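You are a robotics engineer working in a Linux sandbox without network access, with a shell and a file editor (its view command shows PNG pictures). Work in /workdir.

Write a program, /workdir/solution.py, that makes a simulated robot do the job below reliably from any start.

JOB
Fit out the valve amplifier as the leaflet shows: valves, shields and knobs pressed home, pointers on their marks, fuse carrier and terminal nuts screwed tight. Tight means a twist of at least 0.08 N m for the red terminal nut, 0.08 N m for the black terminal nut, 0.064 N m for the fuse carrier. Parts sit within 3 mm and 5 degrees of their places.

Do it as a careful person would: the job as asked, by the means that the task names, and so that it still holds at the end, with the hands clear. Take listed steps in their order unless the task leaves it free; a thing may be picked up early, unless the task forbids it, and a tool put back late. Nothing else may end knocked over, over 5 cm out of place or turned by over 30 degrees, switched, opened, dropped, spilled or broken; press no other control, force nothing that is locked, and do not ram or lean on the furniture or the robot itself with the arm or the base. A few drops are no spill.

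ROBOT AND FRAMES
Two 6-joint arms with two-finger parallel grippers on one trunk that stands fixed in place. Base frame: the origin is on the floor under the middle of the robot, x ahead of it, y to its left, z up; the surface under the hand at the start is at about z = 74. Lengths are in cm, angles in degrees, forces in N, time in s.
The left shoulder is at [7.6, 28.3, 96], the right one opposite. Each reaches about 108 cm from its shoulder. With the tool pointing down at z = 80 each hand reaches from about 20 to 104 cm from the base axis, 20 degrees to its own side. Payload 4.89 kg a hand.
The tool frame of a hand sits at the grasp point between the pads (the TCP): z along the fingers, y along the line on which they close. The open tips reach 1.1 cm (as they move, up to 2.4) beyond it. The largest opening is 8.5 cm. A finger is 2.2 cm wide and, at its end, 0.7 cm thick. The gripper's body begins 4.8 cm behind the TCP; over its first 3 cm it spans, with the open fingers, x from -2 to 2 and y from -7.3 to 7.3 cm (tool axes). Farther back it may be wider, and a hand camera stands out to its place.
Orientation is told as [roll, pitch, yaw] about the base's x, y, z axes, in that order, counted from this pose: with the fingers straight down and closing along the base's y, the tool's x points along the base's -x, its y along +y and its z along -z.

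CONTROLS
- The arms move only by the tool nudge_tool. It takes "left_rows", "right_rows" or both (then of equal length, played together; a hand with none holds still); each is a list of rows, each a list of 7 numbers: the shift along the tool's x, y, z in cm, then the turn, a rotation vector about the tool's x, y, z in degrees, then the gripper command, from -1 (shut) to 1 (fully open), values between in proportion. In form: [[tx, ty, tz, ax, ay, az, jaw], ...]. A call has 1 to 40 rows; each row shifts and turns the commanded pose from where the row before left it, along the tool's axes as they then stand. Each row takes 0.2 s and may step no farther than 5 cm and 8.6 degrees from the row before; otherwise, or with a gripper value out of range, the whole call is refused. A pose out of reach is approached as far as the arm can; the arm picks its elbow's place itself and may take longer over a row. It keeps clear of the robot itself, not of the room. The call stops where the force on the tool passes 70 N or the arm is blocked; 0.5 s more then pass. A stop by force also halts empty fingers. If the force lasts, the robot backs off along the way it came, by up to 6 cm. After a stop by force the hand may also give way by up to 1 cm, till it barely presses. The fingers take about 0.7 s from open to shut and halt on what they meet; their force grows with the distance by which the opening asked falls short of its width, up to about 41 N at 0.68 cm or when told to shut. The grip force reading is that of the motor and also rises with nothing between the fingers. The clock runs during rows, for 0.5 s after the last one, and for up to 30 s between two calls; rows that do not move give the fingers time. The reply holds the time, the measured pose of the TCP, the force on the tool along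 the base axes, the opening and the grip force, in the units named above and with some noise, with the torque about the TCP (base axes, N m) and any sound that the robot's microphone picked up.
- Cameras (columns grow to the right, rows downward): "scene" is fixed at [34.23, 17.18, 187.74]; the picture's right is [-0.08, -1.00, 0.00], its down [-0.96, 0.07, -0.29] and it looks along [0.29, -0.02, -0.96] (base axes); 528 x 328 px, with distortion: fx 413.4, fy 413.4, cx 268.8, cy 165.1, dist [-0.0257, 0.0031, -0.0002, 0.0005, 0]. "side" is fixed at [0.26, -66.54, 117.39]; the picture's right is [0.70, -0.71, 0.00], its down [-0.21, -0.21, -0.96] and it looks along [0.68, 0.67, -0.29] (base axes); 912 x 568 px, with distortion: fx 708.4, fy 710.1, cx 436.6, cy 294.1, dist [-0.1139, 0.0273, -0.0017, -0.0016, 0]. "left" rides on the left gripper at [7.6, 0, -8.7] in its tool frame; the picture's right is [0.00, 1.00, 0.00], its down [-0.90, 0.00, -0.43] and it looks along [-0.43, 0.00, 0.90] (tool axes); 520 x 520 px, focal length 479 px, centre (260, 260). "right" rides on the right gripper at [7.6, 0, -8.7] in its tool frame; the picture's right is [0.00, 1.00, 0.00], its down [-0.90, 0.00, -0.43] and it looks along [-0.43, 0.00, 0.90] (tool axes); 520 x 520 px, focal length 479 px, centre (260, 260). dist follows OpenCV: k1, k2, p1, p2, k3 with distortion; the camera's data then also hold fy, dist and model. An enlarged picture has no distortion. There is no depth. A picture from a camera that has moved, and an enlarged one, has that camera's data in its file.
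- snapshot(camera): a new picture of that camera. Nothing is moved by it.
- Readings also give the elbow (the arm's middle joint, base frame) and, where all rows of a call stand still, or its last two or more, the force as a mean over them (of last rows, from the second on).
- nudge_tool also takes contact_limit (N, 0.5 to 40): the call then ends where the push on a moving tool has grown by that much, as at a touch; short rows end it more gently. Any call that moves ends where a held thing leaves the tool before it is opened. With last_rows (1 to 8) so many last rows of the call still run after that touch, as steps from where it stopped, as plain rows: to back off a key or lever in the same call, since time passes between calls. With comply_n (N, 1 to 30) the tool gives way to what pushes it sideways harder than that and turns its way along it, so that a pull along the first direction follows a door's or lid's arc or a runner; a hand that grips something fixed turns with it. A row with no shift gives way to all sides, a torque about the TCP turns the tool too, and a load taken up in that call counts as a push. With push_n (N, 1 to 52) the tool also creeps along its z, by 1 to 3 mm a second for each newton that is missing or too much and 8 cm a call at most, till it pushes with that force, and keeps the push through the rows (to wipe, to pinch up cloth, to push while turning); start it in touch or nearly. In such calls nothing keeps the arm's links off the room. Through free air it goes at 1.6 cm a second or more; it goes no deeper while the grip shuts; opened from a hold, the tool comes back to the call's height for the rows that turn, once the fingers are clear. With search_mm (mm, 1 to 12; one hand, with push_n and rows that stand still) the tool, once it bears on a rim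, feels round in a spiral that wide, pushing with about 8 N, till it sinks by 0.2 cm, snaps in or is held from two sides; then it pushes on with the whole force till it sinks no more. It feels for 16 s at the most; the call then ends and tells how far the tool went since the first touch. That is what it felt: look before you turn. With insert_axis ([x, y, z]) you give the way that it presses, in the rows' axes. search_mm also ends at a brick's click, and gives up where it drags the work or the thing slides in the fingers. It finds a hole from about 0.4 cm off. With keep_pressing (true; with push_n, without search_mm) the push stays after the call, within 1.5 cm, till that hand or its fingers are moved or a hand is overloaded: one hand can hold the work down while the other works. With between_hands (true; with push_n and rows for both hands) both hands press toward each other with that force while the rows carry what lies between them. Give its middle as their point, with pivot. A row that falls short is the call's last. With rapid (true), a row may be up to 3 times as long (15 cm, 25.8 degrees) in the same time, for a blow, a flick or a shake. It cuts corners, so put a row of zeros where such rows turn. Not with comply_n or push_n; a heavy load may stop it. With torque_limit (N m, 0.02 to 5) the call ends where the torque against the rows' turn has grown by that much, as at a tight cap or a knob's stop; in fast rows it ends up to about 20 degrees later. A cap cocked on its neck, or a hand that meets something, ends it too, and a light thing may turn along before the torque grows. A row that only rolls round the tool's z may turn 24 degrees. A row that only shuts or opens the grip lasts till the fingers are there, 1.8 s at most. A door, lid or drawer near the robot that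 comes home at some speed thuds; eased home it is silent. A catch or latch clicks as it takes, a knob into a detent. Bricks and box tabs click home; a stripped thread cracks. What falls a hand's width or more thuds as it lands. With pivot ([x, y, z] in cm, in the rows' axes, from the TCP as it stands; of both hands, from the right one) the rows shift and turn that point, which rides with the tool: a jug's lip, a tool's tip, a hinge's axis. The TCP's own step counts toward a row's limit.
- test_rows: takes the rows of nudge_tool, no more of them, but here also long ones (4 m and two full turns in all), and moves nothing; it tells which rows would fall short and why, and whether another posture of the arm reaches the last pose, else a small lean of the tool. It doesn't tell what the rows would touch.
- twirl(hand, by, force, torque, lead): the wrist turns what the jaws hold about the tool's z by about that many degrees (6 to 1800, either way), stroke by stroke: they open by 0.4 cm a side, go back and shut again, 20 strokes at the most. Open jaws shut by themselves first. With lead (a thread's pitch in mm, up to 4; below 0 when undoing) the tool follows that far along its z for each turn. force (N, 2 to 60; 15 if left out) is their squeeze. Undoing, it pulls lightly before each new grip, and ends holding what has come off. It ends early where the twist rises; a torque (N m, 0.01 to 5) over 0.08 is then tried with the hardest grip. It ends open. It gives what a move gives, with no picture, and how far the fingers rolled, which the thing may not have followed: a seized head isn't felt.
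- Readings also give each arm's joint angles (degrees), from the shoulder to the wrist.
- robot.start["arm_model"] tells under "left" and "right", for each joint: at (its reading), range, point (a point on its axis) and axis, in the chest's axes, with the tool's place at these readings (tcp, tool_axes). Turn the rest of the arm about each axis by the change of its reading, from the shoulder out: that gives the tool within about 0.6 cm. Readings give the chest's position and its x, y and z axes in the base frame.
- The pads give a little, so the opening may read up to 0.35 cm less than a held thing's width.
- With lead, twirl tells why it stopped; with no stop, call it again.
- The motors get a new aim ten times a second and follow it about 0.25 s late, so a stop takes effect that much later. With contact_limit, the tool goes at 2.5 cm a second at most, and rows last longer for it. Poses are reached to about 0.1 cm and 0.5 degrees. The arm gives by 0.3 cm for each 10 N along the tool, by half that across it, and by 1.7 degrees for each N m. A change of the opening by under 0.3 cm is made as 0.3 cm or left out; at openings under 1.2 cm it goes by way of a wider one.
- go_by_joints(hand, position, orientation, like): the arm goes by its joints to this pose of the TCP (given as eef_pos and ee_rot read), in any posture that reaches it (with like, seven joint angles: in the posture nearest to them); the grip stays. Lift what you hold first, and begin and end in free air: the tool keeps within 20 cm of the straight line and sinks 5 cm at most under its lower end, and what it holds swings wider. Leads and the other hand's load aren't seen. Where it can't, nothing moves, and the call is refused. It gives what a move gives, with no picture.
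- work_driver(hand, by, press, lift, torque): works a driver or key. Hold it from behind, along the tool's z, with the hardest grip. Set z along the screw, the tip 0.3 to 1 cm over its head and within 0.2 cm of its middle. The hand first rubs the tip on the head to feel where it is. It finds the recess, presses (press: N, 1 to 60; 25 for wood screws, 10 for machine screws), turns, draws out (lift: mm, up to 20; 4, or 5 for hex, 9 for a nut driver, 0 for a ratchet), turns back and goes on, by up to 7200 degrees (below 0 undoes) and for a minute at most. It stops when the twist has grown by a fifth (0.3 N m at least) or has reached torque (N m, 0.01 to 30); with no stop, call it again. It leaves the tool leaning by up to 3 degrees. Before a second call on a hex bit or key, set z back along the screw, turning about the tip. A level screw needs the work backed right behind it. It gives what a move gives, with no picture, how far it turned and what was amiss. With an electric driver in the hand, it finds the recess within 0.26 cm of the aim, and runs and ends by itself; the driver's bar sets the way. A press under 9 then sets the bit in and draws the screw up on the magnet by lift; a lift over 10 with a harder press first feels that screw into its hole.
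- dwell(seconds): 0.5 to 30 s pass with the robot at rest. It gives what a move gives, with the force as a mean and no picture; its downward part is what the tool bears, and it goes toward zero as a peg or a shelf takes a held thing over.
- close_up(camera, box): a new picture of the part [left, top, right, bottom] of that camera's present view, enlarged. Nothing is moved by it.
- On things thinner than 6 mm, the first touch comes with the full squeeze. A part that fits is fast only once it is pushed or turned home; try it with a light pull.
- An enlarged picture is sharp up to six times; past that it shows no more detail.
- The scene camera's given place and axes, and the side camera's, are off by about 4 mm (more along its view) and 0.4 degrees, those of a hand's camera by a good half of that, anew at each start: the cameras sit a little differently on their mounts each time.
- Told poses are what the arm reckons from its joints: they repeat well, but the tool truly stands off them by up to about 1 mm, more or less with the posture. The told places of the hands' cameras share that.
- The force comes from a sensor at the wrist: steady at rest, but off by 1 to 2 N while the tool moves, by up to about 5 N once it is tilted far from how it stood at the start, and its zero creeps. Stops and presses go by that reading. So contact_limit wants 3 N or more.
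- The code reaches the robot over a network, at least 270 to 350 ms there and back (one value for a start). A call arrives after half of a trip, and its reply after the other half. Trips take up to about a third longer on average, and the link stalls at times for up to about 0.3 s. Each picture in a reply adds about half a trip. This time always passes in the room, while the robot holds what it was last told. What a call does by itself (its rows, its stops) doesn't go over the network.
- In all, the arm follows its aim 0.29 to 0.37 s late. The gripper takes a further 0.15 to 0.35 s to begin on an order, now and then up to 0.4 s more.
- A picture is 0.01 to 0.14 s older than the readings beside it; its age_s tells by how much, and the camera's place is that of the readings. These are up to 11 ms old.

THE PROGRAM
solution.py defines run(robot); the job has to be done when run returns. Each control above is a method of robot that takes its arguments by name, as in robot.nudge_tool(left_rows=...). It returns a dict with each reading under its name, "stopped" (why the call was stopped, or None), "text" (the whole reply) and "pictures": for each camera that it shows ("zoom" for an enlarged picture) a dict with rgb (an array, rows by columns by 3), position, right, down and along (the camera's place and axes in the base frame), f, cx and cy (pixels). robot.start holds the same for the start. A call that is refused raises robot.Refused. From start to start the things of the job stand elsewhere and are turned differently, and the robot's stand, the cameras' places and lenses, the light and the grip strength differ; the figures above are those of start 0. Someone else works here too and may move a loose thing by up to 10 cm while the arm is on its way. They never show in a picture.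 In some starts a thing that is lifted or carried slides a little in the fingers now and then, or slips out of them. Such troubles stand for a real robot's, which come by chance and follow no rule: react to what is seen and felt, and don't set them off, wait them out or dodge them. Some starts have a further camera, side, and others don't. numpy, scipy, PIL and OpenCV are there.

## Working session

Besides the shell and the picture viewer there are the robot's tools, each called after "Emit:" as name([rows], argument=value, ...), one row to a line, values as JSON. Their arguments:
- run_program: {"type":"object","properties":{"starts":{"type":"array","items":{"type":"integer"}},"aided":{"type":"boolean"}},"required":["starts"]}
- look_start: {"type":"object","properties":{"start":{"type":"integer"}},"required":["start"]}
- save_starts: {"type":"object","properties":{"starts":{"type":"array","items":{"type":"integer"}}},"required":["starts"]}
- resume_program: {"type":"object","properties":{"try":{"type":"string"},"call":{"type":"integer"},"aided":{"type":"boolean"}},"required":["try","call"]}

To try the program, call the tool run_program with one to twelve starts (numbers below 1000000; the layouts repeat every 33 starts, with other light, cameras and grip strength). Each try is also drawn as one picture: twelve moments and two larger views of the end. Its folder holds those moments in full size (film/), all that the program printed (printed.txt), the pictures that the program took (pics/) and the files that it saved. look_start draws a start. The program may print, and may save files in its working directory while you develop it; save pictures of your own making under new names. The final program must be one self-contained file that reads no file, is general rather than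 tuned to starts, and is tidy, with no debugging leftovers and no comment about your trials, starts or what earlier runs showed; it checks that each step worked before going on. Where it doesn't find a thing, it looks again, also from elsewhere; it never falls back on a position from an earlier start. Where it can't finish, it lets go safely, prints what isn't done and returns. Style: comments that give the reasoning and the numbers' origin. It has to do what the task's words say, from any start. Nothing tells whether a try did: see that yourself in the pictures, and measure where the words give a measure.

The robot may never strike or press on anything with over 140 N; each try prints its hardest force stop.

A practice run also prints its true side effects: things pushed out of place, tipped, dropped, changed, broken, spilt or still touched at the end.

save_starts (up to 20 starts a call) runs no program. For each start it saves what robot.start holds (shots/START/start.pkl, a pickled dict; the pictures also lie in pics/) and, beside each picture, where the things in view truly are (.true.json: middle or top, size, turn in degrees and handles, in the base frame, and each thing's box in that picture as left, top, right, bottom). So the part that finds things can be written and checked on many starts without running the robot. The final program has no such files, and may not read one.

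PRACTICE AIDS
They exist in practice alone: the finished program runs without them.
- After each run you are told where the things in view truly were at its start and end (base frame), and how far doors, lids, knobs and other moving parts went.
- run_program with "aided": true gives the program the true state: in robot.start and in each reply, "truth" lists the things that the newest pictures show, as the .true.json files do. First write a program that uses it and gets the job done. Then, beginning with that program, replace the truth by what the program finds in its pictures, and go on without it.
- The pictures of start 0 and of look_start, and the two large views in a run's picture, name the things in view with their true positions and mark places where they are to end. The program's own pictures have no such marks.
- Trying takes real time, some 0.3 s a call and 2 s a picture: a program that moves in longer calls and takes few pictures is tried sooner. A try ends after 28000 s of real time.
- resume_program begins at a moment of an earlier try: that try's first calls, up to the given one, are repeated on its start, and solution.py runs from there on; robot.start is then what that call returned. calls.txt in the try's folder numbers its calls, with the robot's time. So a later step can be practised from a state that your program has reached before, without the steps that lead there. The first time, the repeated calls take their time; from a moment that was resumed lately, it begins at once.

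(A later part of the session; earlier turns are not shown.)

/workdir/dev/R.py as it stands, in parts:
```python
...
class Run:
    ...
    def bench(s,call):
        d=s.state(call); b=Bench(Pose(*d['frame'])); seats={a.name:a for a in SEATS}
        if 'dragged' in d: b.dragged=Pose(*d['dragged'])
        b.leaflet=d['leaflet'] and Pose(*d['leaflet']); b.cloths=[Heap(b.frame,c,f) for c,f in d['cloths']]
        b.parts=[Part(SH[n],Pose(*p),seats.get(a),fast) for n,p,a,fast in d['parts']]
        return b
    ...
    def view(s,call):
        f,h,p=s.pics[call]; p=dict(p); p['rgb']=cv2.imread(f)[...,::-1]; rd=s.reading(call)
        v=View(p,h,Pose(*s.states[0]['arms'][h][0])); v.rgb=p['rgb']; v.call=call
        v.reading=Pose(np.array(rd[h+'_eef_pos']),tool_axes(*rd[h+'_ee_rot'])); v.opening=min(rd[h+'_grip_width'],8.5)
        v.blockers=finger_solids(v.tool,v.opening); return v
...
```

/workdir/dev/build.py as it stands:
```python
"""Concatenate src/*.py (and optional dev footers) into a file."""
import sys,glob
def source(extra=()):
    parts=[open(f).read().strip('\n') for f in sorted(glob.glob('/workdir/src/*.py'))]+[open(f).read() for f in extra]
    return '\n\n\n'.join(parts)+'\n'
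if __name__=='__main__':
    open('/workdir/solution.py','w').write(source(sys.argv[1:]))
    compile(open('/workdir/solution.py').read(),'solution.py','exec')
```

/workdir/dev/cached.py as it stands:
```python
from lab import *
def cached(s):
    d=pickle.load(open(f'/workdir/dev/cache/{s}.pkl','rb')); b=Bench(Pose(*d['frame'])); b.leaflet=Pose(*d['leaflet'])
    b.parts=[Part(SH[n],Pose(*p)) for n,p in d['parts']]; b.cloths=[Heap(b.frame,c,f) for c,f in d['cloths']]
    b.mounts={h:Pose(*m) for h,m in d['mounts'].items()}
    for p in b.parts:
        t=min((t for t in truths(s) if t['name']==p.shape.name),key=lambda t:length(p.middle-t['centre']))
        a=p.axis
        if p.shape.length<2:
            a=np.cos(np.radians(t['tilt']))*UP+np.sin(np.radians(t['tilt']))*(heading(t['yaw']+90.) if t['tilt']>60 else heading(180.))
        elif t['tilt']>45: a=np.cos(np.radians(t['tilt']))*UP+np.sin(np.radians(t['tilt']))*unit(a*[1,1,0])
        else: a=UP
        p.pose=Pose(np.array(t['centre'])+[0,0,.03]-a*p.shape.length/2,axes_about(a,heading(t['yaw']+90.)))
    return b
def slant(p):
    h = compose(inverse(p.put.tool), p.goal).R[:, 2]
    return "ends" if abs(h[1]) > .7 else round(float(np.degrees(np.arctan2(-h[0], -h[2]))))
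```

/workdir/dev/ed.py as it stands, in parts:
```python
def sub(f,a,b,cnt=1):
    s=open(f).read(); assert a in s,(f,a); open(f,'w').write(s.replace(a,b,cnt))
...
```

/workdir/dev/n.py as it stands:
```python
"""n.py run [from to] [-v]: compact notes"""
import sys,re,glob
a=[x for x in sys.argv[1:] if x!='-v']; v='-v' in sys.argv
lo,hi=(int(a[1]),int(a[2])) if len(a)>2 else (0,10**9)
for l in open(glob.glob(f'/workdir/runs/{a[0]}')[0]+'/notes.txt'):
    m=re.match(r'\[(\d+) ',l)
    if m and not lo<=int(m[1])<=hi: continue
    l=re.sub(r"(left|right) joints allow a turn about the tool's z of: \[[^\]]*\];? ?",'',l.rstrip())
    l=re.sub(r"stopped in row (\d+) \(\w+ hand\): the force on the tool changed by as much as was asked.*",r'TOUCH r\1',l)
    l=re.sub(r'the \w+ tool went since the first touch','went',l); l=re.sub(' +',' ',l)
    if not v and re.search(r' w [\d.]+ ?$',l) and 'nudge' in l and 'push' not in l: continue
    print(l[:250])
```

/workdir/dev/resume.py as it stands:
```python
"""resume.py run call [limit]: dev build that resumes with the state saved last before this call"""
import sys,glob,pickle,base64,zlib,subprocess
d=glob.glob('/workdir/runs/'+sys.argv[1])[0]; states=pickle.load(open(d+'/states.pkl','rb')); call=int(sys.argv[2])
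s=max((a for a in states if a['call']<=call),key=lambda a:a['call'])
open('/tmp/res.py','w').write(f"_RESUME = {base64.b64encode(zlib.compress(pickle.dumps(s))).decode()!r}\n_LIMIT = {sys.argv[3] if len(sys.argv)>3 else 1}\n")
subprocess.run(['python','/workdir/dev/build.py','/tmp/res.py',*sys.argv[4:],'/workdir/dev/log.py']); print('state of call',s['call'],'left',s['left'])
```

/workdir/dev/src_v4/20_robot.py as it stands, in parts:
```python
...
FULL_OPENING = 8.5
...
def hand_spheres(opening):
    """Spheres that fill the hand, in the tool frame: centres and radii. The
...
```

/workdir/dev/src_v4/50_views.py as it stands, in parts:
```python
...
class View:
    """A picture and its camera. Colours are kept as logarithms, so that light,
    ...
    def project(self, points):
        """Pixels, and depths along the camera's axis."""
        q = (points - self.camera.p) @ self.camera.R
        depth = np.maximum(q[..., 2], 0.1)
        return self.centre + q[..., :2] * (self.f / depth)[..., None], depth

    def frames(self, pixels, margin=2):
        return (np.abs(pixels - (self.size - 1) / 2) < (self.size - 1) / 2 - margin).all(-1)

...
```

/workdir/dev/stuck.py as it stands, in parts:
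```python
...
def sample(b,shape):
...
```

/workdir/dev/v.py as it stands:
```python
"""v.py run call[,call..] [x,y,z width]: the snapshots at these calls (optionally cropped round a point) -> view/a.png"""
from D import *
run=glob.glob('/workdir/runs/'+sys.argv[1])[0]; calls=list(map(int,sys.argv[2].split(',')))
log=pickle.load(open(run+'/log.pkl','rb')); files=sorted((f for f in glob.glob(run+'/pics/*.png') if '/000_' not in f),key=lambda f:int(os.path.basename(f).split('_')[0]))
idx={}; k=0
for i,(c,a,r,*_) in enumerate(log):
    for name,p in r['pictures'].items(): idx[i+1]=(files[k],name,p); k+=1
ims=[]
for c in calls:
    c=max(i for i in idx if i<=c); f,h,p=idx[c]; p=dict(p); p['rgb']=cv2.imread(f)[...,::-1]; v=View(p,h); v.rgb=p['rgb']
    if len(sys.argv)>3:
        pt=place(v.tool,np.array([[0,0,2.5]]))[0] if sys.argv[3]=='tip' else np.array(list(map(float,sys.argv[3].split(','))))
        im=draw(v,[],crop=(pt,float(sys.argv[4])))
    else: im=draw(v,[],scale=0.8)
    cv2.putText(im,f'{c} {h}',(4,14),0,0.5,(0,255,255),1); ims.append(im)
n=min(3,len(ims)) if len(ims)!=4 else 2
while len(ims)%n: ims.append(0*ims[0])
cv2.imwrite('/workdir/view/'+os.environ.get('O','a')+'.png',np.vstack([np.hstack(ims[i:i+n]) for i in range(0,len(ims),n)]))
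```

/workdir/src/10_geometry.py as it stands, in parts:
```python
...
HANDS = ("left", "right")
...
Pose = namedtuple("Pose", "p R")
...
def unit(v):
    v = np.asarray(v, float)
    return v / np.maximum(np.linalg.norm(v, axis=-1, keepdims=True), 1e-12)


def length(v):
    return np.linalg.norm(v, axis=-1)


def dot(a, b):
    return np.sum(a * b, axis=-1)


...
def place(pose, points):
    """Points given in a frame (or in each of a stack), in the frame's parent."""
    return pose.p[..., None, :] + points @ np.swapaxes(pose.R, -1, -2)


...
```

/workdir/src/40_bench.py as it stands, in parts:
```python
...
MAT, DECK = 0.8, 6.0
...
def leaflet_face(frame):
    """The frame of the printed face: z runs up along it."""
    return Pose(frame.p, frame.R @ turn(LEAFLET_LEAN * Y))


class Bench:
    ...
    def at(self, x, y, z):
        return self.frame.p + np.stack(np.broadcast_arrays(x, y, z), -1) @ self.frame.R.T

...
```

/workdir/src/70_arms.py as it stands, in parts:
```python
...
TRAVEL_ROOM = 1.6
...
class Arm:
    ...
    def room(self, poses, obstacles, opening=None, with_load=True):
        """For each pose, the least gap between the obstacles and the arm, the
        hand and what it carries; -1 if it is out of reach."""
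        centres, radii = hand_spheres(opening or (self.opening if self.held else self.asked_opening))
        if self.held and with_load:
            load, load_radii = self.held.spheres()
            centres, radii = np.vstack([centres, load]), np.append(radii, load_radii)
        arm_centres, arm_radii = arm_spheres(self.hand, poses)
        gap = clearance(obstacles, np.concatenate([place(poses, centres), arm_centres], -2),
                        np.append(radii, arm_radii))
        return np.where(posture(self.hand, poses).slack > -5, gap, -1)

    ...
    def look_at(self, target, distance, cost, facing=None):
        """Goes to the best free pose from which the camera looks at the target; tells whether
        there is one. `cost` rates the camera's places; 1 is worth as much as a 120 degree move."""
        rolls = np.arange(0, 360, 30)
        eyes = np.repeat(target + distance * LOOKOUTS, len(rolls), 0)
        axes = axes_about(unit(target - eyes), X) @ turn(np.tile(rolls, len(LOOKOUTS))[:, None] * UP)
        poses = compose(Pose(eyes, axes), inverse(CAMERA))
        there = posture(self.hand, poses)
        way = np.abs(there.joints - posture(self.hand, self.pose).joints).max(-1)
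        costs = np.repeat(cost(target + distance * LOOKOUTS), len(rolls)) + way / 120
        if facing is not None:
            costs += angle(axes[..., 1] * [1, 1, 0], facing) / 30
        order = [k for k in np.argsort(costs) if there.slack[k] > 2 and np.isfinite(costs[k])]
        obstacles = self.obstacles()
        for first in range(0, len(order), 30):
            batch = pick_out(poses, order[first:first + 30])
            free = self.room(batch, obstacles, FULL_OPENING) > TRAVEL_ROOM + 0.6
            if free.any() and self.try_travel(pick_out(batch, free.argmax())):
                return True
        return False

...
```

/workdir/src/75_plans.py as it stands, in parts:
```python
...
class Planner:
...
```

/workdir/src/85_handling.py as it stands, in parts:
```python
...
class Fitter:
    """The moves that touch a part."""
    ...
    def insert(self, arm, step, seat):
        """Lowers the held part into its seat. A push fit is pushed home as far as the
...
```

Emit:
resume_program(try="018_start115", call=161)

```text
start 115: the program ran to its end; ended at 984 s after 59 calls; force stops 0; side effects: none; picture: runs/019_start115/film.png
truly, at the start (base frame, cm): rectifier valve middle [83.2, 47.5, 75.9], turned -86.0 degrees; power valve middle [92.9, 30.7, 76.0], turned 88.0 degrees; power valve middle [78.8, 22.2, 76.4], turned 164.0 degrees; power valve middle [87.1, -39.0, 76.4], turned 144.0 degrees; power valve middle [76.3, -45.2, 75.9], turned -141.0 degrees; small valve middle [74.0, 31.5, 79.0], turned -90.0 degrees; valve shield middle [53.9, 14.1, 75.4], turned -173.0 degrees; small valve middle [74.0, -27.0, 79.0], turned -90.0 degrees; valve shield middle [79.8, -33.2, 76.2], turned 6.0 degrees; pointer knob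 middle [69.4, -26.0, 75.7], turned -67.0 degrees; pointer knob middle [62.3, -7.6, 75.7], turned -175.0 degrees; pointer knob middle [70.2, -35.4, 75.7], turned -137.0 degrees; red terminal nut middle [57.7, 19.2, 75.5], turned 85.0 degrees; black terminal nut middle [55.3, 6.0, 74.7], turned 125.0 degrees; fuse carrier middle [71.0, 24.6, 75.7], turned -38.0 degrees; amplifier chassis middle [78.0, -2.0, 80.5], turned -90.0 degrees
truly, at the end (base frame, cm): rectifier valve middle [83.2, 47.5, 75.9], turned -86.0 degrees; power valve middle [92.9, 30.7, 76.0], turned 88.0 degrees; power valve middle [78.8, 22.3, 76.4], turned 164.0 degrees; power valve middle [87.1, -39.0, 76.4], turned 144.0 degrees; power valve middle [76.3, -45.2, 75.9], turned -140.0 degrees; small valve middle [74.0, 31.5, 79.0], turned -90.0 degrees; valve shield middle [53.9, 14.1, 75.4], turned -173.0 degrees; small valve middle [74.0, -27.0, 79.0], turned -90.0 degrees; valve shield middle [79.8, -33.1, 76.2], turned 5.0 degrees; pointer knob middle [69.4, -26.0, 75.7], turned -67.0 degrees; pointer knob middle [62.3, -7.6, 75.7], turned -175.0 degrees; pointer knob middle [70.2, -35.4, 75.7], turned -137.0 degrees; red terminal nut middle [84.8, -9.0, 81.6], turned -63.0 degrees; black terminal nut middle [84.8, -15.0, 81.6], turned -34.0 degrees; fuse carrier middle [71.2, 12.2, 81.9], turned 170.0 degrees; yellow patch plug middle [39.7, 65.9, 74.7], turned -90.0 degrees
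Stopped: dev limit.
Not done: the pointer knob on the volume shaft.
Not done: the pointer knob on the treble shaft.
Not done: the pointer knob on the bass shaft.
Not done: the small valve on the left preamp socket.
Not done: the small valve on the right preamp socket.
Not done: the valve shield on the left preamp socket.
Not done: the valve shield on the right preamp socket.
Not done: the rectifier valve on the rectifier socket.
Not done: the power valve on the power socket 1.
Not done: the power valve on the power socket 2.
Not done: the power valve on the power socket 3.
Not done: the power valve on the power socket 4.
```

```bash
cd /workdir; python dev/n.py 019_start115 -v | cut -c1-230; python dev/resume.py 018_start110 421
```

```text
[0 t0] == 0 fuse carrier -> fuse holder
[4 t776] measured(2) 0.60 fuse carrier [71.51 24.63 75.64] ax[-0.35 -0.94 -0. ] moved 0.38 mark 0.50
[4 t776] plan None straight False
[4 t776] way_out left 2.5 by [ 0. -3.4 0. ] rolls False
[7 t791] confirm [ 0. -0.01 0. ] 0.3 merit 0.65
[8 t796] . nudge l [71.01 27.97 77.67] F [-0.4 0.1 0.4] w 0.0
[9 t799] . nudge l [71.01 24.62 77.65] F [-0.3 0.4 0.1] w 0.0
[15 t810] measured(2) 0.31 fuse carrier [70.71 22.33 76.28] ax[-0.06 -0.08 -1. ] moved 1.21 mark 0.50
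[17 t816] measured(3) 0.19 fuse carrier [70.67 22.06 76.48] ax[-0.28 -0.02 -0.96] moved 1.23 mark 0.50
[17 t816] find_parts 1 of 1 fuse carrier [71.06 22.69 75.65] ax[-0.66 -0.76 -0.01]
[21 t825] measured(2) 0.69 fuse carrier [71.07 22.69 75.63] ax[-0.64 -0.76 0. ] moved 0.02 mark 0.50
[21 t825] plan left slant 90 lean 0 cost 1.0 w 1.77/2.87 straight False
[23 t831] confirm [ 0.01 0. -0. ] 0.1 merit 0.64
[24 t836] . nudge l [69.97 21.49 77.48] F [-0.3 0. 0.1] w 2.89
[25 t838] take w 1.73 off 0.05 -0.00
[28 t849] . nudge l [51.8 1.61 77.37] F [-0.3 -0.6 0.3] w 1.73
[29 t852] . nudge l [51.73 1.66 76.69] F [-0.6 -0.3 0.9] w 1.73 TOUCH r10
[35 t862] measured(2) 0.68 fuse carrier [50.37 1.08 74.83] ax[ 0.92 0.38 -0. ] moved 0.11 mark 0.50
[35 t862] plan left slant 60 lean 30 cost 1.9 w 1.77/2.87 straight True
[37 t866] confirm [-0.02 -0.01 -0. ] 0.7 merit 0.58
[38 t871] . nudge l [51.75 1.64 76.94] F [-1.7 -0.8 0.4] w 2.83
[39 t873] take w 1.73 off -0.01 0.00
[46 t894] side 87 apart
[46 t894] in_hand(2) foot [ 1.79 -0.02 3.49] d [-0.02 -0.02 0.03] turn [ 0.1 -0.2 -0.2] edges [0.7, 0.71]
[47 t898] . nudge l [69.36 11.15 83.74] F [ 0.8 1.8 -0.7] w 1.73 TOUCH r20
[50 t902] on_seat(1) [0.01 0.01 0.31] tilt [-0.4 -0.3] yaw 0.0 edges 0.81 bare 0.44
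[54 t914] . nudge l [71.08 12.2 84.99] F [-0.2 0.2 0.2] w 2.93
[55 t964] . twirl l {'by': 1800} [71.2 12.19 84.81] F [-0.1 0.4 0.5] w 2.72 fingers rolled: 700.0; strokes: 6; stopped: the twist at the wrist rose to the torque asked for
[56 t976] . twirl l {'by': 1800} [71.21 12.19 84.83] F [-0.3 0.4 0.3] w 2.64 fingers rolled: 1.0; strokes: 2; stopped: the twist at the wrist rose to the torque asked for
[58 t979] on_seat(1) [-0. -0.01 0.01] tilt [-0.3 0.4] yaw 0.0 edges 0.83 bare 0.39
[58 t979] == 1 pointer knob -> volume shaft
[58 t979] TROUBLE dev limit
[59 t984] end real 394 cpu 15
state of call 420 left 4
```

Emit:
resume_program(try="018_start110", call=420)

```text
start 110: the program ran to its end; ended at 1653 s after 49 calls; force stops 0; side effects: none; picture: runs/020_start110/film.png
truly, at the start (base frame, cm): rectifier valve middle [84.3, 13.1, 76.7], turned -5.0 degrees; power valve middle [93.2, 26.4, 76.3], turned 175.0 degrees; power valve middle [94.0, 10.0, 76.4], turned -160.0 degrees; power valve middle [83.5, -58.0, 75.6], turned 96.0 degrees; power valve middle [93.1, -47.2, 76.4], turned 132.0 degrees; small valve middle [79.0, 21.5, 79.0], turned -90.0 degrees; valve shield middle [68.6, 4.9, 76.2], turned -75.0 degrees; small valve middle [79.0, -37.0, 79.0], turned -90.0 degrees; valve shield middle [79.4, -47.9, 76.2], turned 81.0 degrees; pointer knob middle [66.2, -19.1, 75.7], turned 66.0 degrees; pointer knob middle [74.7, -41.0, 75.7], turned 50.0 degrees; pointer knob middle [63.2, -43.9, 75.7], turned 153.0 degrees; red terminal nut middle [60.8, 3.8, 74.7], turned 92.0 degrees; black terminal nut middle [66.7, 1.9, 75.5], turned 11.0 degrees; fuse carrier middle [65.7, 26.0, 75.7], turned 43.0 degrees; teal recital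 t-shirt middle [73.9, 44.0, 77.5], its own corners (two of the hem, then the upper outer ends) [[65.8, 44.5, 74.2], [73.4, 46.3, 74.1], [75.5, 34.2, 74.1], [67.8, 51.3, 74.3]], the middle of its top edge [83.1, 38.8, 74.2], 17% lying open
truly, at the end (base frame, cm): rectifier valve middle [82.2, 1.0, 85.5], turned -15.0 degrees; power valve middle [82.2, -5.8, 84.9], turned -161.0 degrees; power valve middle [82.2, -11.8, 84.9], turned -49.0 degrees; power valve middle [82.2, -23.8, 85.0], turned 131.0 degrees; power valve middle [82.2, -17.8, 85.0], turned -71.0 degrees; small valve middle [76.3, -3.2, 82.9], turned -90.0 degrees; valve shield middle [76.2, -3.2, 83.1], turned 102.0 degrees; small valve middle [76.2, -8.6, 82.9], turned -91.0 degrees; valve shield middle [76.2, -8.6, 83.1], turned -143.0 degrees; pointer knob middle [76.4, -14.4, 81.2], turned -90.0 degrees; pointer knob middle [76.4, -19.8, 81.2], turned -89.0 degrees; pointer knob middle [76.4, -25.2, 81.2], turned -90.0 degrees; red terminal nut middle [89.8, -19.0, 81.6], turned -82.0 degrees; black terminal nut middle [89.8, -25.0, 81.6], turned -72.0 degrees; fuse carrier middle [76.2, 2.2, 81.9], turned -131.0 degrees; yellow patch plug middle [44.7, 55.9, 74.7], turned -90.0 degrees
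Stopped: dev limit.
Not done: the pointer knob on the volume shaft.
Not done: the pointer knob on the treble shaft.
Not done: the pointer knob on the bass shaft.
```

```bash
cd /workdir; python dev/n.py 020_start110 -v | cut -c1-230; ls runs | tail -4
```

```text
[0 t0] == 0 power valve -> power socket 4
[5 t1521] measured(2) 0.52 power valve [ 83.54 -58.05 75.55] ax[ 0.99 -0.16 -0.03] moved 0.22 mark 0.50
[5 t1521] plan None straight False
[5 t1521] way_out right 1.4 by [ 6.32 -1. 0. ] rolls False
[7 t1538] confirm [-0.02 -0.05 -0. ] 0.1 merit 0.48
[8 t1543] . nudge r [ 77.04 -57.02 77.07] F [-0.4 -0.2 0.3] w 0.0
[9 t1547] . nudge r [ 83.41 -57.99 77.05] F [-0.9 0.2 0.1] w 0.0
[15 t1558] measured(2) 0.56 power valve [ 89.34 -59.3 75.52] ax[ 0.97 -0.24 -0.03] moved 0.29 mark 0.50
[15 t1558] plan right slant 90 lean 2 cost 0.7 w 2.9/4.00 straight False
[17 t1565] confirm [0. 0.02 0. ] 1.2 merit 0.53
[18 t1570] . nudge r [ 92.22 -59.98 76.88] F [-0.4 0. 0.4] w 4.0
[19 t1571] take w 2.85 off 0.03 -0.00
[23 t1587] . nudge r [52.07 1.03 77.69] F [-0.5 -0.1 0.1] w 2.85
[24 t1590] . nudge r [52.11 1.08 76.93] F [-0.3 -0.2 0.4] w 2.85 TOUCH r10
[30 t1600] measured(2) 0.56 power valve [49.35 -0.17 75.51] ax[ 0.92 0.38 -0.03] moved 0.15 mark 0.50
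[30 t1600] plan right slant 30 lean 62 cost 1.0 w 2.9/4.00 straight True
[32 t1604] confirm [ 0. -0.02 0. ] 0.3 merit 0.55
[33 t1609] . nudge r [50.96 0.54 76.5 ] F [-1.2 2.8 -3.4] w 4.03
[34 t1611] take w 2.89 off -0.02 0.00
[41 t1634] side 97 apart
[41 t1634] in_hand(2) foot [ 2.43 -0.01 6.13] d [-0.01 -0.01 -0.01] turn [-0.1 0.4 0.1] edges [0.67, 0.67]
[42 t1637] . nudge r [ 82.79 -24.77 87.44] F [-1. 0.4 1.4] w 2.89 TOUCH r13
[43 t1640] . nudge r {'push_n': 30} [ 82.78 -24.76 86.58] F [-7. 1. 30.7] w 2.89 heard: snap
[47 t1645] on_seat(1) [ 0.05 -0.09 -0.07] tilt [-0.2 0.4] yaw -0.0 edges 0.73 bare 0.23
[47 t1645] == 1 pointer knob -> volume shaft
[47 t1645] TROUBLE dev limit
[49 t1653] end real 294 cpu 17
018_start129
018_start130
019_start115
020_start110
```

```bash
cd /workdir; cat > dev/onlyroll.py <<'E'
_strokes = Planner.strokes
Planner.strokes = lambda s, *a: (k for k in _strokes(s, *a) if k and k.rolls)
_ins = Fitter.pick
def _stop_after(s, part, plan):
    arm = _ins(s, part, plan)
    raise KeyError("picked")
Fitter.pick = _stop_after
E
python dev/resume.py 018_start115 162 1 /workdir/dev/onlyroll.py
```

```text
state of call 148 left 16
```

Emit:
resume_program(try="018_start115", call=161)

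```text
start 115: the program ran to its end; ended at 857 s after 32 calls; force stops 0; side effects: va fuse is still touched; picture: runs/021_start115/film.png
truly, at the start (base frame, cm): rectifier valve middle [83.2, 47.5, 75.9], turned -86.0 degrees; power valve middle [92.9, 30.7, 76.0], turned 88.0 degrees; power valve middle [78.8, 22.2, 76.4], turned 164.0 degrees; power valve middle [87.1, -39.0, 76.4], turned 144.0 degrees; power valve middle [76.3, -45.2, 75.9], turned -141.0 degrees; small valve middle [74.0, 31.5, 79.0], turned -90.0 degrees; valve shield middle [53.9, 14.1, 75.4], turned -173.0 degrees; small valve middle [74.0, -27.0, 79.0], turned -90.0 degrees; valve shield middle [79.8, -33.2, 76.2], turned 6.0 degrees; pointer knob middle [69.4, -26.0, 75.7], turned -67.0 degrees; pointer knob middle [62.3, -7.6, 75.7], turned -175.0 degrees; pointer knob middle [70.2, -35.4, 75.7], turned -137.0 degrees; red terminal nut middle [57.7, 19.2, 75.5], turned 85.0 degrees; black terminal nut middle [55.3, 6.0, 74.7], turned 125.0 degrees; fuse carrier middle [71.0, 24.6, 75.7], turned -38.0 degrees; amplifier chassis middle [78.0, -2.0, 80.5], turned -90.0 degrees
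truly, at the end (base frame, cm): rectifier valve middle [83.2, 47.5, 75.9], turned -86.0 degrees; power valve middle [92.9, 30.7, 76.0], turned 88.0 degrees; power valve middle [78.8, 22.3, 76.4], turned 164.0 degrees; power valve middle [87.1, -39.0, 76.4], turned 144.0 degrees; power valve middle [76.3, -45.2, 75.9], turned -140.0 degrees; small valve middle [77.3, 31.5, 77.0], turned -90.0 degrees; valve shield middle [53.9, 14.1, 75.4], turned -173.0 degrees; small valve middle [74.0, -27.0, 79.0], turned -90.0 degrees; valve shield middle [79.8, -33.1, 76.2], turned 5.0 degrees; pointer knob middle [69.4, -26.0, 75.7], turned -67.0 degrees; pointer knob middle [62.3, -7.6, 75.7], turned -175.0 degrees; pointer knob middle [70.2, -35.4, 75.7], turned -137.0 degrees; red terminal nut middle [84.8, -9.0, 81.6], turned -63.0 degrees; black terminal nut middle [84.8, -15.0, 81.6], turned -34.0 degrees; fuse carrier middle [70.2, 25.0, 80.6], turned 161.0 degrees; green work board middle [74.0, -2.0, 75.5], turned -90.0 degrees
CRASH eturn _fit(self, step, seat)
  File "solution.py", line 2644, in fit
    self.fetch(step, seat)
    ~~~~~~~~~~^^^^^^^^^^^^
  File "solution.py", line 2587, in fetch
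    arm = self.fitter.pick(part, plan)
  File "solution.py", line 2689, in _stop_after
    raise KeyError("picked")
KeyError: 'picked'
```

```bash
cd /workdir; python dev/n.py 021_start115 -v | cut -c1-230 | head -40; python dev/resume.py 018_start110 421 1 /workdir/dev/onlyroll.py
```

```text
[0 t0] == 0 fuse carrier -> fuse holder
[4 t776] measured(2) 0.60 fuse carrier [71.5 24.62 75.65] ax[-0.35 -0.94 -0. ] moved 0.38 mark 0.50
[4 t776] plan None straight False
[4 t776] way_out left 2.5 by [-0.75 0.28 0. ] rolls True
[7 t788] confirm [0.01 0. 0. ] 0.5 merit 0.58
[8 t793] . nudge l [70.68 23.78 79.24] F [-0.2 0. 0.2] w 0.0
[9 t796] . nudge l [70.75 23.73 78.91] F [-0.1 0.5 0.7] w 0.0 TOUCH r10
[10 t799] . nudge l {'push_n': 4.5} [70. 24. 78.88] F [ 0.3 -0.9 5. ] w 0.0
[15 t808] measured(2) 0.59 fuse carrier [71.17 24.75 75.64] ax[-0.34 -0.94 -0.02] moved 0.02 mark 0.50
[15 t808] plan None straight False
[15 t808] way_out left 2.4 by [-1.65 0.6 0. ] rolls True
[18 t819] confirm [-0.02 0.01 -0. ] 1.9 merit 0.61
[19 t824] . nudge l [70.84 23.79 79.25] F [-0.2 0.1 0.4] w 0.0
[20 t826] . nudge l [70.85 23.75 78.88] F [-1.2 -0.3 3. ] w 0.0 TOUCH r9
[21 t830] . nudge l {'push_n': 4.5} [69.2 24.34 78.89] F [-0.3 -0.2 3.8] w 0.0
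[27 t842] measured(2) 0.72 fuse carrier [70.29 25.03 75.6 ] ax[-0.34 -0.94 -0.01] moved 0.07 mark 0.50
[27 t842] plan left slant 60 lean 31 cost 3.0 w 1.77/2.37 straight True
[29 t849] confirm [-0. 0.04 0. ] 0.9 merit 0.68
[30 t854] . nudge l [69.38 22.52 77.43] F [1.3 0.8 0.7] w 2.36
[31 t855] take w 1.73 off -0.00 -0.00
[32 t857] Traceback (most recent call last):
 File "solution.py", line 2800, in run
 _run(robot)
 ~~~~^^^^^^^
 File "solution.py", line 2670, in run
 stage()
 ~~~~~^^
 File "solution.py", line 2794, in _work
 self.fit(*self.to_do[0]); self.to_do.pop(0)
 ~~~~~~~~^^^^^^^^^^^^^^^^
 File "solution.py", line 2783, in _fit_logged
 return _fit(self, step, seat)
 File "solution.py", line 2644, in fit
 self.fetch(step, seat)
 ~~~~~~~~~~^^^^^^^^^^^^
 File "solution.py", line 2587, in fetch
 arm = self.fitter.pick(part, plan)
 File "solution.py", line 2689, in _stop_after
 raise KeyError("picked")
KeyError: 'picked'
state of call 420 left 4
```

Emit:
resume_program(try="018_start110", call=420)

```text
start 110: the program ran to its end; ended at 1571 s after 20 calls; force stops 0; side effects: va power2 is still touched; picture: runs/022_start110/film.png
truly, at the start (base frame, cm): rectifier valve middle [84.3, 13.1, 76.7], turned -5.0 degrees; power valve middle [93.2, 26.4, 76.3], turned 175.0 degrees; power valve middle [94.0, 10.0, 76.4], turned -160.0 degrees; power valve middle [83.5, -58.0, 75.6], turned 96.0 degrees; power valve middle [93.1, -47.2, 76.4], turned 132.0 degrees; small valve middle [79.0, 21.5, 79.0], turned -90.0 degrees; valve shield middle [68.6, 4.9, 76.2], turned -75.0 degrees; small valve middle [79.0, -37.0, 79.0], turned -90.0 degrees; valve shield middle [79.4, -47.9, 76.2], turned 81.0 degrees; pointer knob middle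 [66.2, -19.1, 75.7], turned 66.0 degrees; pointer knob middle [74.7, -41.0, 75.7], turned 50.0 degrees; pointer knob middle [63.2, -43.9, 75.7], turned 153.0 degrees; red terminal nut middle [60.8, 3.8, 74.7], turned 92.0 degrees; black terminal nut middle [66.7, 1.9, 75.5], turned 11.0 degrees; fuse carrier middle [65.7, 26.0, 75.7], turned 43.0 degrees; teal recital t-shirt middle [73.9, 44.0, 77.5], its own corners (two of the hem, then the upper outer ends) [[65.8, 44.5, 74.2], [73.4, 46.3, 74.1], [75.5, 34.2, 74.1], [67.8, 51.3, 74.3]], the middle of its top edge [83.1, 38.8, 74.2], 17% lying open
truly, at the end (base frame, cm): rectifier valve middle [82.2, 1.0, 85.5], turned -15.0 degrees; power valve middle [82.2, -5.8, 84.9], turned -161.0 degrees; power valve middle [82.2, -11.8, 84.9], turned -49.0 degrees; power valve middle [84.0, -56.1, 80.6], turned -101.0 degrees; power valve middle [82.2, -17.8, 85.0], turned -71.0 degrees; small valve middle [76.3, -3.2, 82.9], turned -90.0 degrees; valve shield middle [76.2, -3.2, 83.1], turned 102.0 degrees; small valve middle [76.2, -8.6, 82.9], turned -91.0 degrees; valve shield middle [76.2, -8.6, 83.1], turned -143.0 degrees; pointer knob middle [76.4, -14.4, 81.2], turned -90.0 degrees; pointer knob middle [76.4, -19.8, 81.2], turned -89.0 degrees; pointer knob middle [76.4, -25.2, 81.2], turned -90.0 degrees; red terminal nut middle [89.8, -19.0, 81.6], turned -82.0 degrees; black terminal nut middle [89.8, -25.0, 81.6], turned -72.0 degrees; fuse carrier middle [76.2, 2.2, 81.9], turned -131.0 degrees; duster middle [77.7, -64.4, 75.5], its own corners [[90.5, -56.1, 74.1], [81.7, -62.3, 74.0], [71.4, -70.9, 74.1], [83.9, -68.1, 75.7]], 27% lying open
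CRASH    self.fetch(step, seat)
    ~~~~~~~~~~^^^^^^^^^^^^
  File "solution.py", line 2585, in fetch
    self.fitter.put_down(self.fitter.pick(part, plan))
                         ~~~~~~~~~~~~~~~~^^^^^^^^^^^^
  File "solution.py", line 2689, in _stop_after
    raise KeyError("picked")
KeyError: 'picked'
```

```bash
cd /workdir; python dev/n.py 022_start110 -v | cut -c1-230 | head -40
```

```text
[0 t0] == 0 power valve -> power socket 4
[5 t1521] measured(2) 0.52 power valve [ 83.55 -58.05 75.57] ax[ 0.99 -0.15 -0.03] moved 0.20 mark 0.50
[5 t1521] plan None straight False
[5 t1521] way_out right 2.2 by [0.49 3.16 0. ] rolls True
[7 t1534] confirm [-0.02 0.01 -0.01] 0.4 merit 0.58
[8 t1538] . nudge r [ 80.81 -58.39 79.99] F [-0.6 -0.2 0.1] w 0.0
[9 t1541] . nudge r [ 80.8 -58.42 79.67] F [-0.9 -0.1 1. ] w 0.0 TOUCH r10
[10 t1546] . nudge r {'push_n': 4.5} [ 81.37 -55.14 79.68] F [-1.7 0.2 4.3] w 0.0
[15 t1555] measured(2) 0.59 power valve [ 83.97 -56.2 75.52] ax[ 0.99 -0.16 -0.03] moved 0.27 mark 0.50
[15 t1555] plan right slant 105 lean 13 cost 1.0 w 2.9/4.00 straight False
[17 t1562] confirm [-0.02 0.01 -0. ] 0.3 merit 0.57
[18 t1567] . nudge r [ 84.73 -56.28 77.3 ] F [-0.4 -0.6 0.3] w 4.03
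[19 t1569] take w 2.89 off -0.03 0.00
[20 t1571] Traceback (most recent call last):
 File "solution.py", line 2800, in run
 _run(robot)
 ~~~~^^^^^^^
 File "solution.py", line 2670, in run
 stage()
 ~~~~~^^
 File "solution.py", line 2794, in _work
 self.fit(*self.to_do[0]); self.to_do.pop(0)
 ~~~~~~~~^^^^^^^^^^^^^^^^
 File "solution.py", line 2783, in _fit_logged
 return _fit(self, step, seat)
 File "solution.py", line 2644, in fit
 self.fetch(step, seat)
 ~~~~~~~~~~^^^^^^^^^^^^
 File "solution.py", line 2585, in fetch
 self.fitter.put_down(self.fitter.pick(part, plan))
 ~~~~~~~~~~~~~~~~^^^^^^^^^^^^
 File "solution.py", line 2689, in _stop_after
 raise KeyError("picked")
KeyError: 'picked'

[20 t1571] end real 117 cpu 12
```

```bash
cd /workdir/dev; python - <<'E'
from R import *
r=Run('021_start115'); print(sorted(r.pics))
for i,(c,a,rep,*_) in enumerate(r.log):
    if 'left_eef_pos' in rep and c!='snapshot': print(i+1,c,np.array(rep['left_eef_pos']),np.array(rep['left_ee_rot']),rep['left_grip_width'],rep.get('heard'),len(a.get('left_rows',[])))
E
python v.py 021_start115 2,4,7,13,15,18,25,27,29
```

```text
[2, 4, 7, 13, 15, 18, 25, 27, 29]
1 nudge_tool [67.64 21.65 84.77] [ -4.3 -18.5  50.5] 8.47 None 2
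3 nudge_tool [74.39 31.76 82.43] [ 28.1  51.1 103.6] 8.47 None 15
5 nudge_tool [74.4  31.73 86.46] [ 27.7  51.  103.3] 0.0 None 5
6 nudge_tool [70.76 23.83 84.29] [ -0.1   0.4 -15.2] 0.0 None 17
8 nudge_tool [70.68 23.78 79.24] [  0.1  -0.2 -14.7] 0.0 None 16
9 nudge_tool [70.75 23.73 78.91] [  0.1  -0.3 -14.6] 0.0 None 10
10 nudge_tool [70.   24.   78.88] [  0.1  -0.5 -14.7] 0.0 None 11
11 nudge_tool [69.97 23.99 83.75] [  0.1  -0.3 -14.7] 0.0 None 6
12 nudge_tool [68.67 20.5  84.7 ] [ 17.5 -15.2  22.6] 0.0 None 9
14 nudge_tool [74.24 32.03 82.25] [-17.   56.4  45.8] 8.51 None 15
16 nudge_tool [74.27 32.03 86.33] [-16.8  56.3  46. ] 0.0 None 5
17 nudge_tool [70.87 23.71 84.29] [  0.    0.4 -15.2] 0.0 None 14
19 nudge_tool [70.84 23.79 79.25] [ -0.2  -0.1 -13.4] 0.0 None 16
20 nudge_tool [70.85 23.75 78.88] [ -0.2  -0.1 -13.4] 0.0 None 10
21 nudge_tool [69.2  24.34 78.89] [ -0.2  -0.2 -13.4] 0.0 None 15
22 nudge_tool [69.18 24.36 83.68] [ -0.2  -0.1 -13.4] 0.0 None 6
23 nudge_tool [73.32 32.43 86.32] [-16.5  56.4  46.7] 0.0 None 14
24 nudge_tool [73.3  32.43 83.23] [-17.3  56.4  45.5] 0.0 None 5
26 nudge_tool [69.43 22.31 84.61] [ 4.6 -7.4 56.5] 8.51 None 12
28 nudge_tool [69.47 22.52 82.47] [  -0.1   30.7 -109.7] 2.36 None 23
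30 nudge_tool [69.38 22.52 77.43] [  -0.1   30.7 -108.6] 2.36 None 16
31 nudge_tool [69.38 22.51 77.44] [  -0.1   30.7 -108.6] 1.73 None 1
32 nudge_tool [69.35 22.58 82.43] [  -0.1   30.3 -108.7] 1.73 None 6
```

View /workdir/view/a.png

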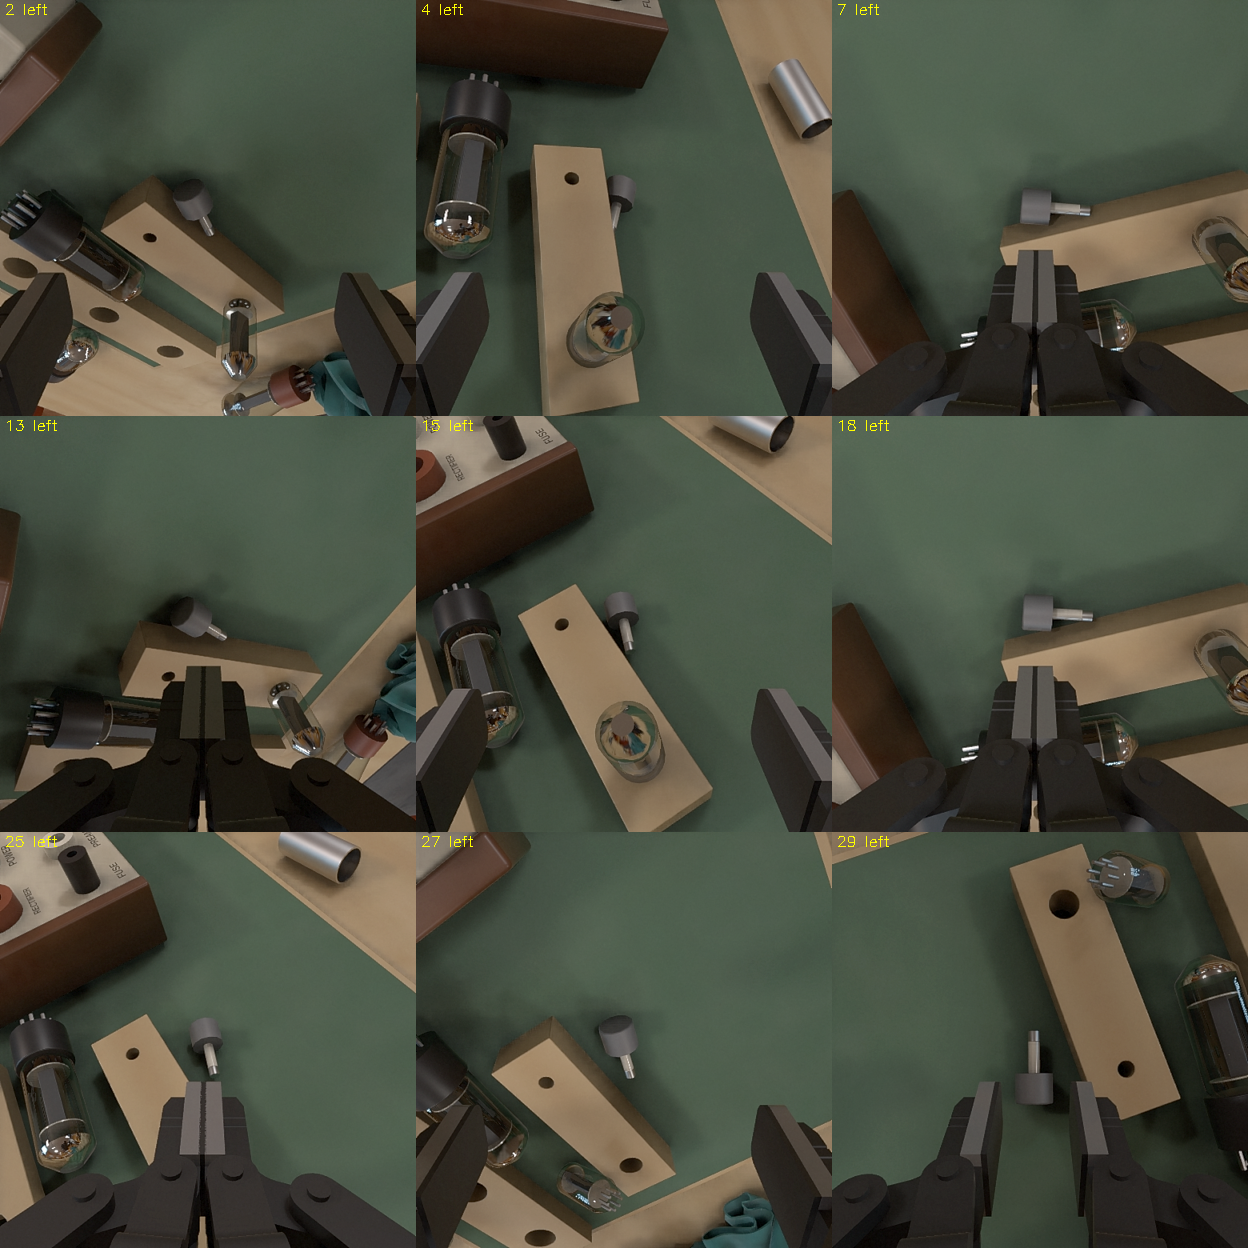

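```bash
cd /workdir; cat > /tmp/e5.py <<'E'
import sys; sys.path.insert(0,'/workdir/dev')
from ed import *
A='src/70_arms.py'
sub(A,'''        centres, radii = hand_spheres(opening or (self.opening if self.held else self.asked_opening))
''','''        if opening is None:
            opening = self.opening if self.held else self.asked_opening
        centres, radii = hand_spheres(opening)
''')
sub(A,'''            free = self.room(batch, obstacles, FULL_OPENING) > TRAVEL_ROOM + 0.6
''','''            # The fingers must be free to open and to shut there.
            rooms = [self.room(batch, obstacles, opening) for opening in np.linspace(0, FULL_OPENING, 3)]
            free = np.min(rooms, 0) > TRAVEL_ROOM + 0.6
''')
E
python /tmp/e5.py; awk 'length>120{print FILENAME": "FNR": "length}' src/*.py; cd dev; (timeout 500 python dry.py 4 8 16 > /tmp/d1.txt 2>&1 &); timeout 500 python dry.py 11 18 20; sleep 20; cat /tmp/d1.txt
```

```text
src/65_parts.py: 263: 122
src/65_parts.py: 280: 121
src/65_parts.py: 284: 128
11 left 0 robot time 1476.7 cpu 28
18 left 0 robot time 1421.4 cpu 21
20 left 0 robot time 1317.6 cpu 18
```

```bash
cd /workdir; cat /tmp/d1.txt; cd dev; cat > x4.py <<'E'
from R import *
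ims=[]
for name in ('018_start103','018_start129'):
    r=Run(name); b=r.bench(40); face=leaflet_face(b.leaflet)
    ys,zs=np.meshgrid(np.linspace(20.8,-20.8,800),np.linspace(30.5,0,586)); pts=place(face,np.dstack([0*ys,ys,zs]).reshape(-1,3)).reshape(586,800,3)
    best=None
    for c in sorted(r.pics):
        if r.pics[c][1] not in HANDS: continue
        f,h,p=r.pics[c]; v=View({**p,'rgb':np.zeros((520,520,3))},h) if 0 else None
        cam=Pose(np.array(p['position']),np.array([p['right'],p['down'],p['along']]).T); q=(pts[::40,::40]-cam.p)@cam.R
        px=q[...,:2]/np.maximum(q[...,2:],.1)*p['f']; ok=(np.abs(px[...,0])<255)&(px[...,1]>-255)&(px[...,1]<60)&(q[...,2]>1)
        sc=ok.mean()*np.abs(dot(unit(pts[293,400]-cam.p),face.R[:,0]))
        if best is None or sc>best[0]: best=(sc,c)
    v=r.view(best[1]); im=sample(np.ascontiguousarray(v.rgb).astype(np.float32),v.project(pts)[0]); print(best); ims.append(im[...,::-1])
cv2.imwrite('/workdir/view/a.png',np.hstack(ims).clip(0,255).astype(np.uint8))
E
python x4.py; ls /workdir/view /workdir/start0/pics
```

```text
(np.float64(0.44643658239535655), 307)
(np.float64(0.33230949049230935), 280)
/workdir/start0/pics:
000_left.json
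000_left.png
000_right.json
000_right.png
000_scene.json
000_scene.png
000_side.json
000_side.png

/workdir/view:
a.png
b.png
ba_fuse.png
ba_knob.png
ba_nut.png
ba_power.png
ba_rect.png
ba_shield.png
ba_small.png
c.png
scenes0.png
scenes12.png
scenes24.png
```

View /workdir/view/a.png

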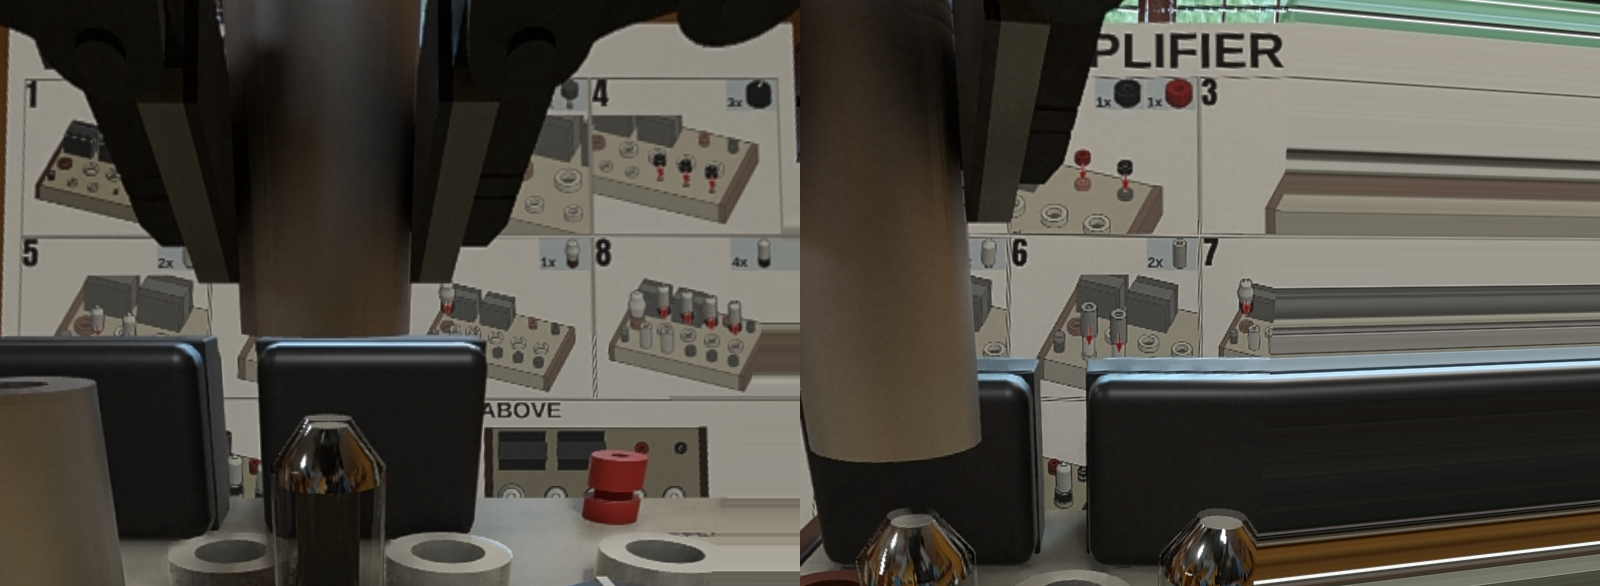

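```bash
cd /workdir/dev; cat > x5.py <<'E'
from R import *
ims=[]
for d in sorted(glob.glob('/workdir/runs/018_*')):
    r=Run(os.path.basename(d)); b=r.bench(40)
    ys,xs=np.meshgrid(np.linspace(1,-17,500),np.linspace(-2.6,-10,205)); pts=b.at(xs,ys,DECK)
    vs=[r.view(c) for c in sorted(r.pics) if c<40 and r.pics[c][1]=='right']
    v=min((v for v in vs if v.frames(v.project(pts[::50,::50])[0]).all()),key=lambda v:length(v.camera.p-pts[100,250]))
    im=sample(np.ascontiguousarray(v.rgb).astype(np.float32),v.project(pts)[0])[...,::-1].copy(); cv2.putText(im,d[-3:],(4,14),0,0.5,(0,255,255),1); ims.append(im)
cv2.imwrite('/workdir/view/a.png',np.vstack([np.hstack(ims[i:i+3]) for i in range(0,12,3)]).clip(0,255).astype(np.uint8))
E
python x5.py; timeout 400 python dry.py 8 16 4
```

```text
8 left 0 robot time 1319.4 cpu 22
16 left 0 robot time 1330.6 cpu 18
   TROUBLE the power valve is not on the power socket 4 ['<module>', 'work', 'fit']
STOP the power valve is not on the power socket 4
4 left 4 robot time 1534.7 cpu 171
```

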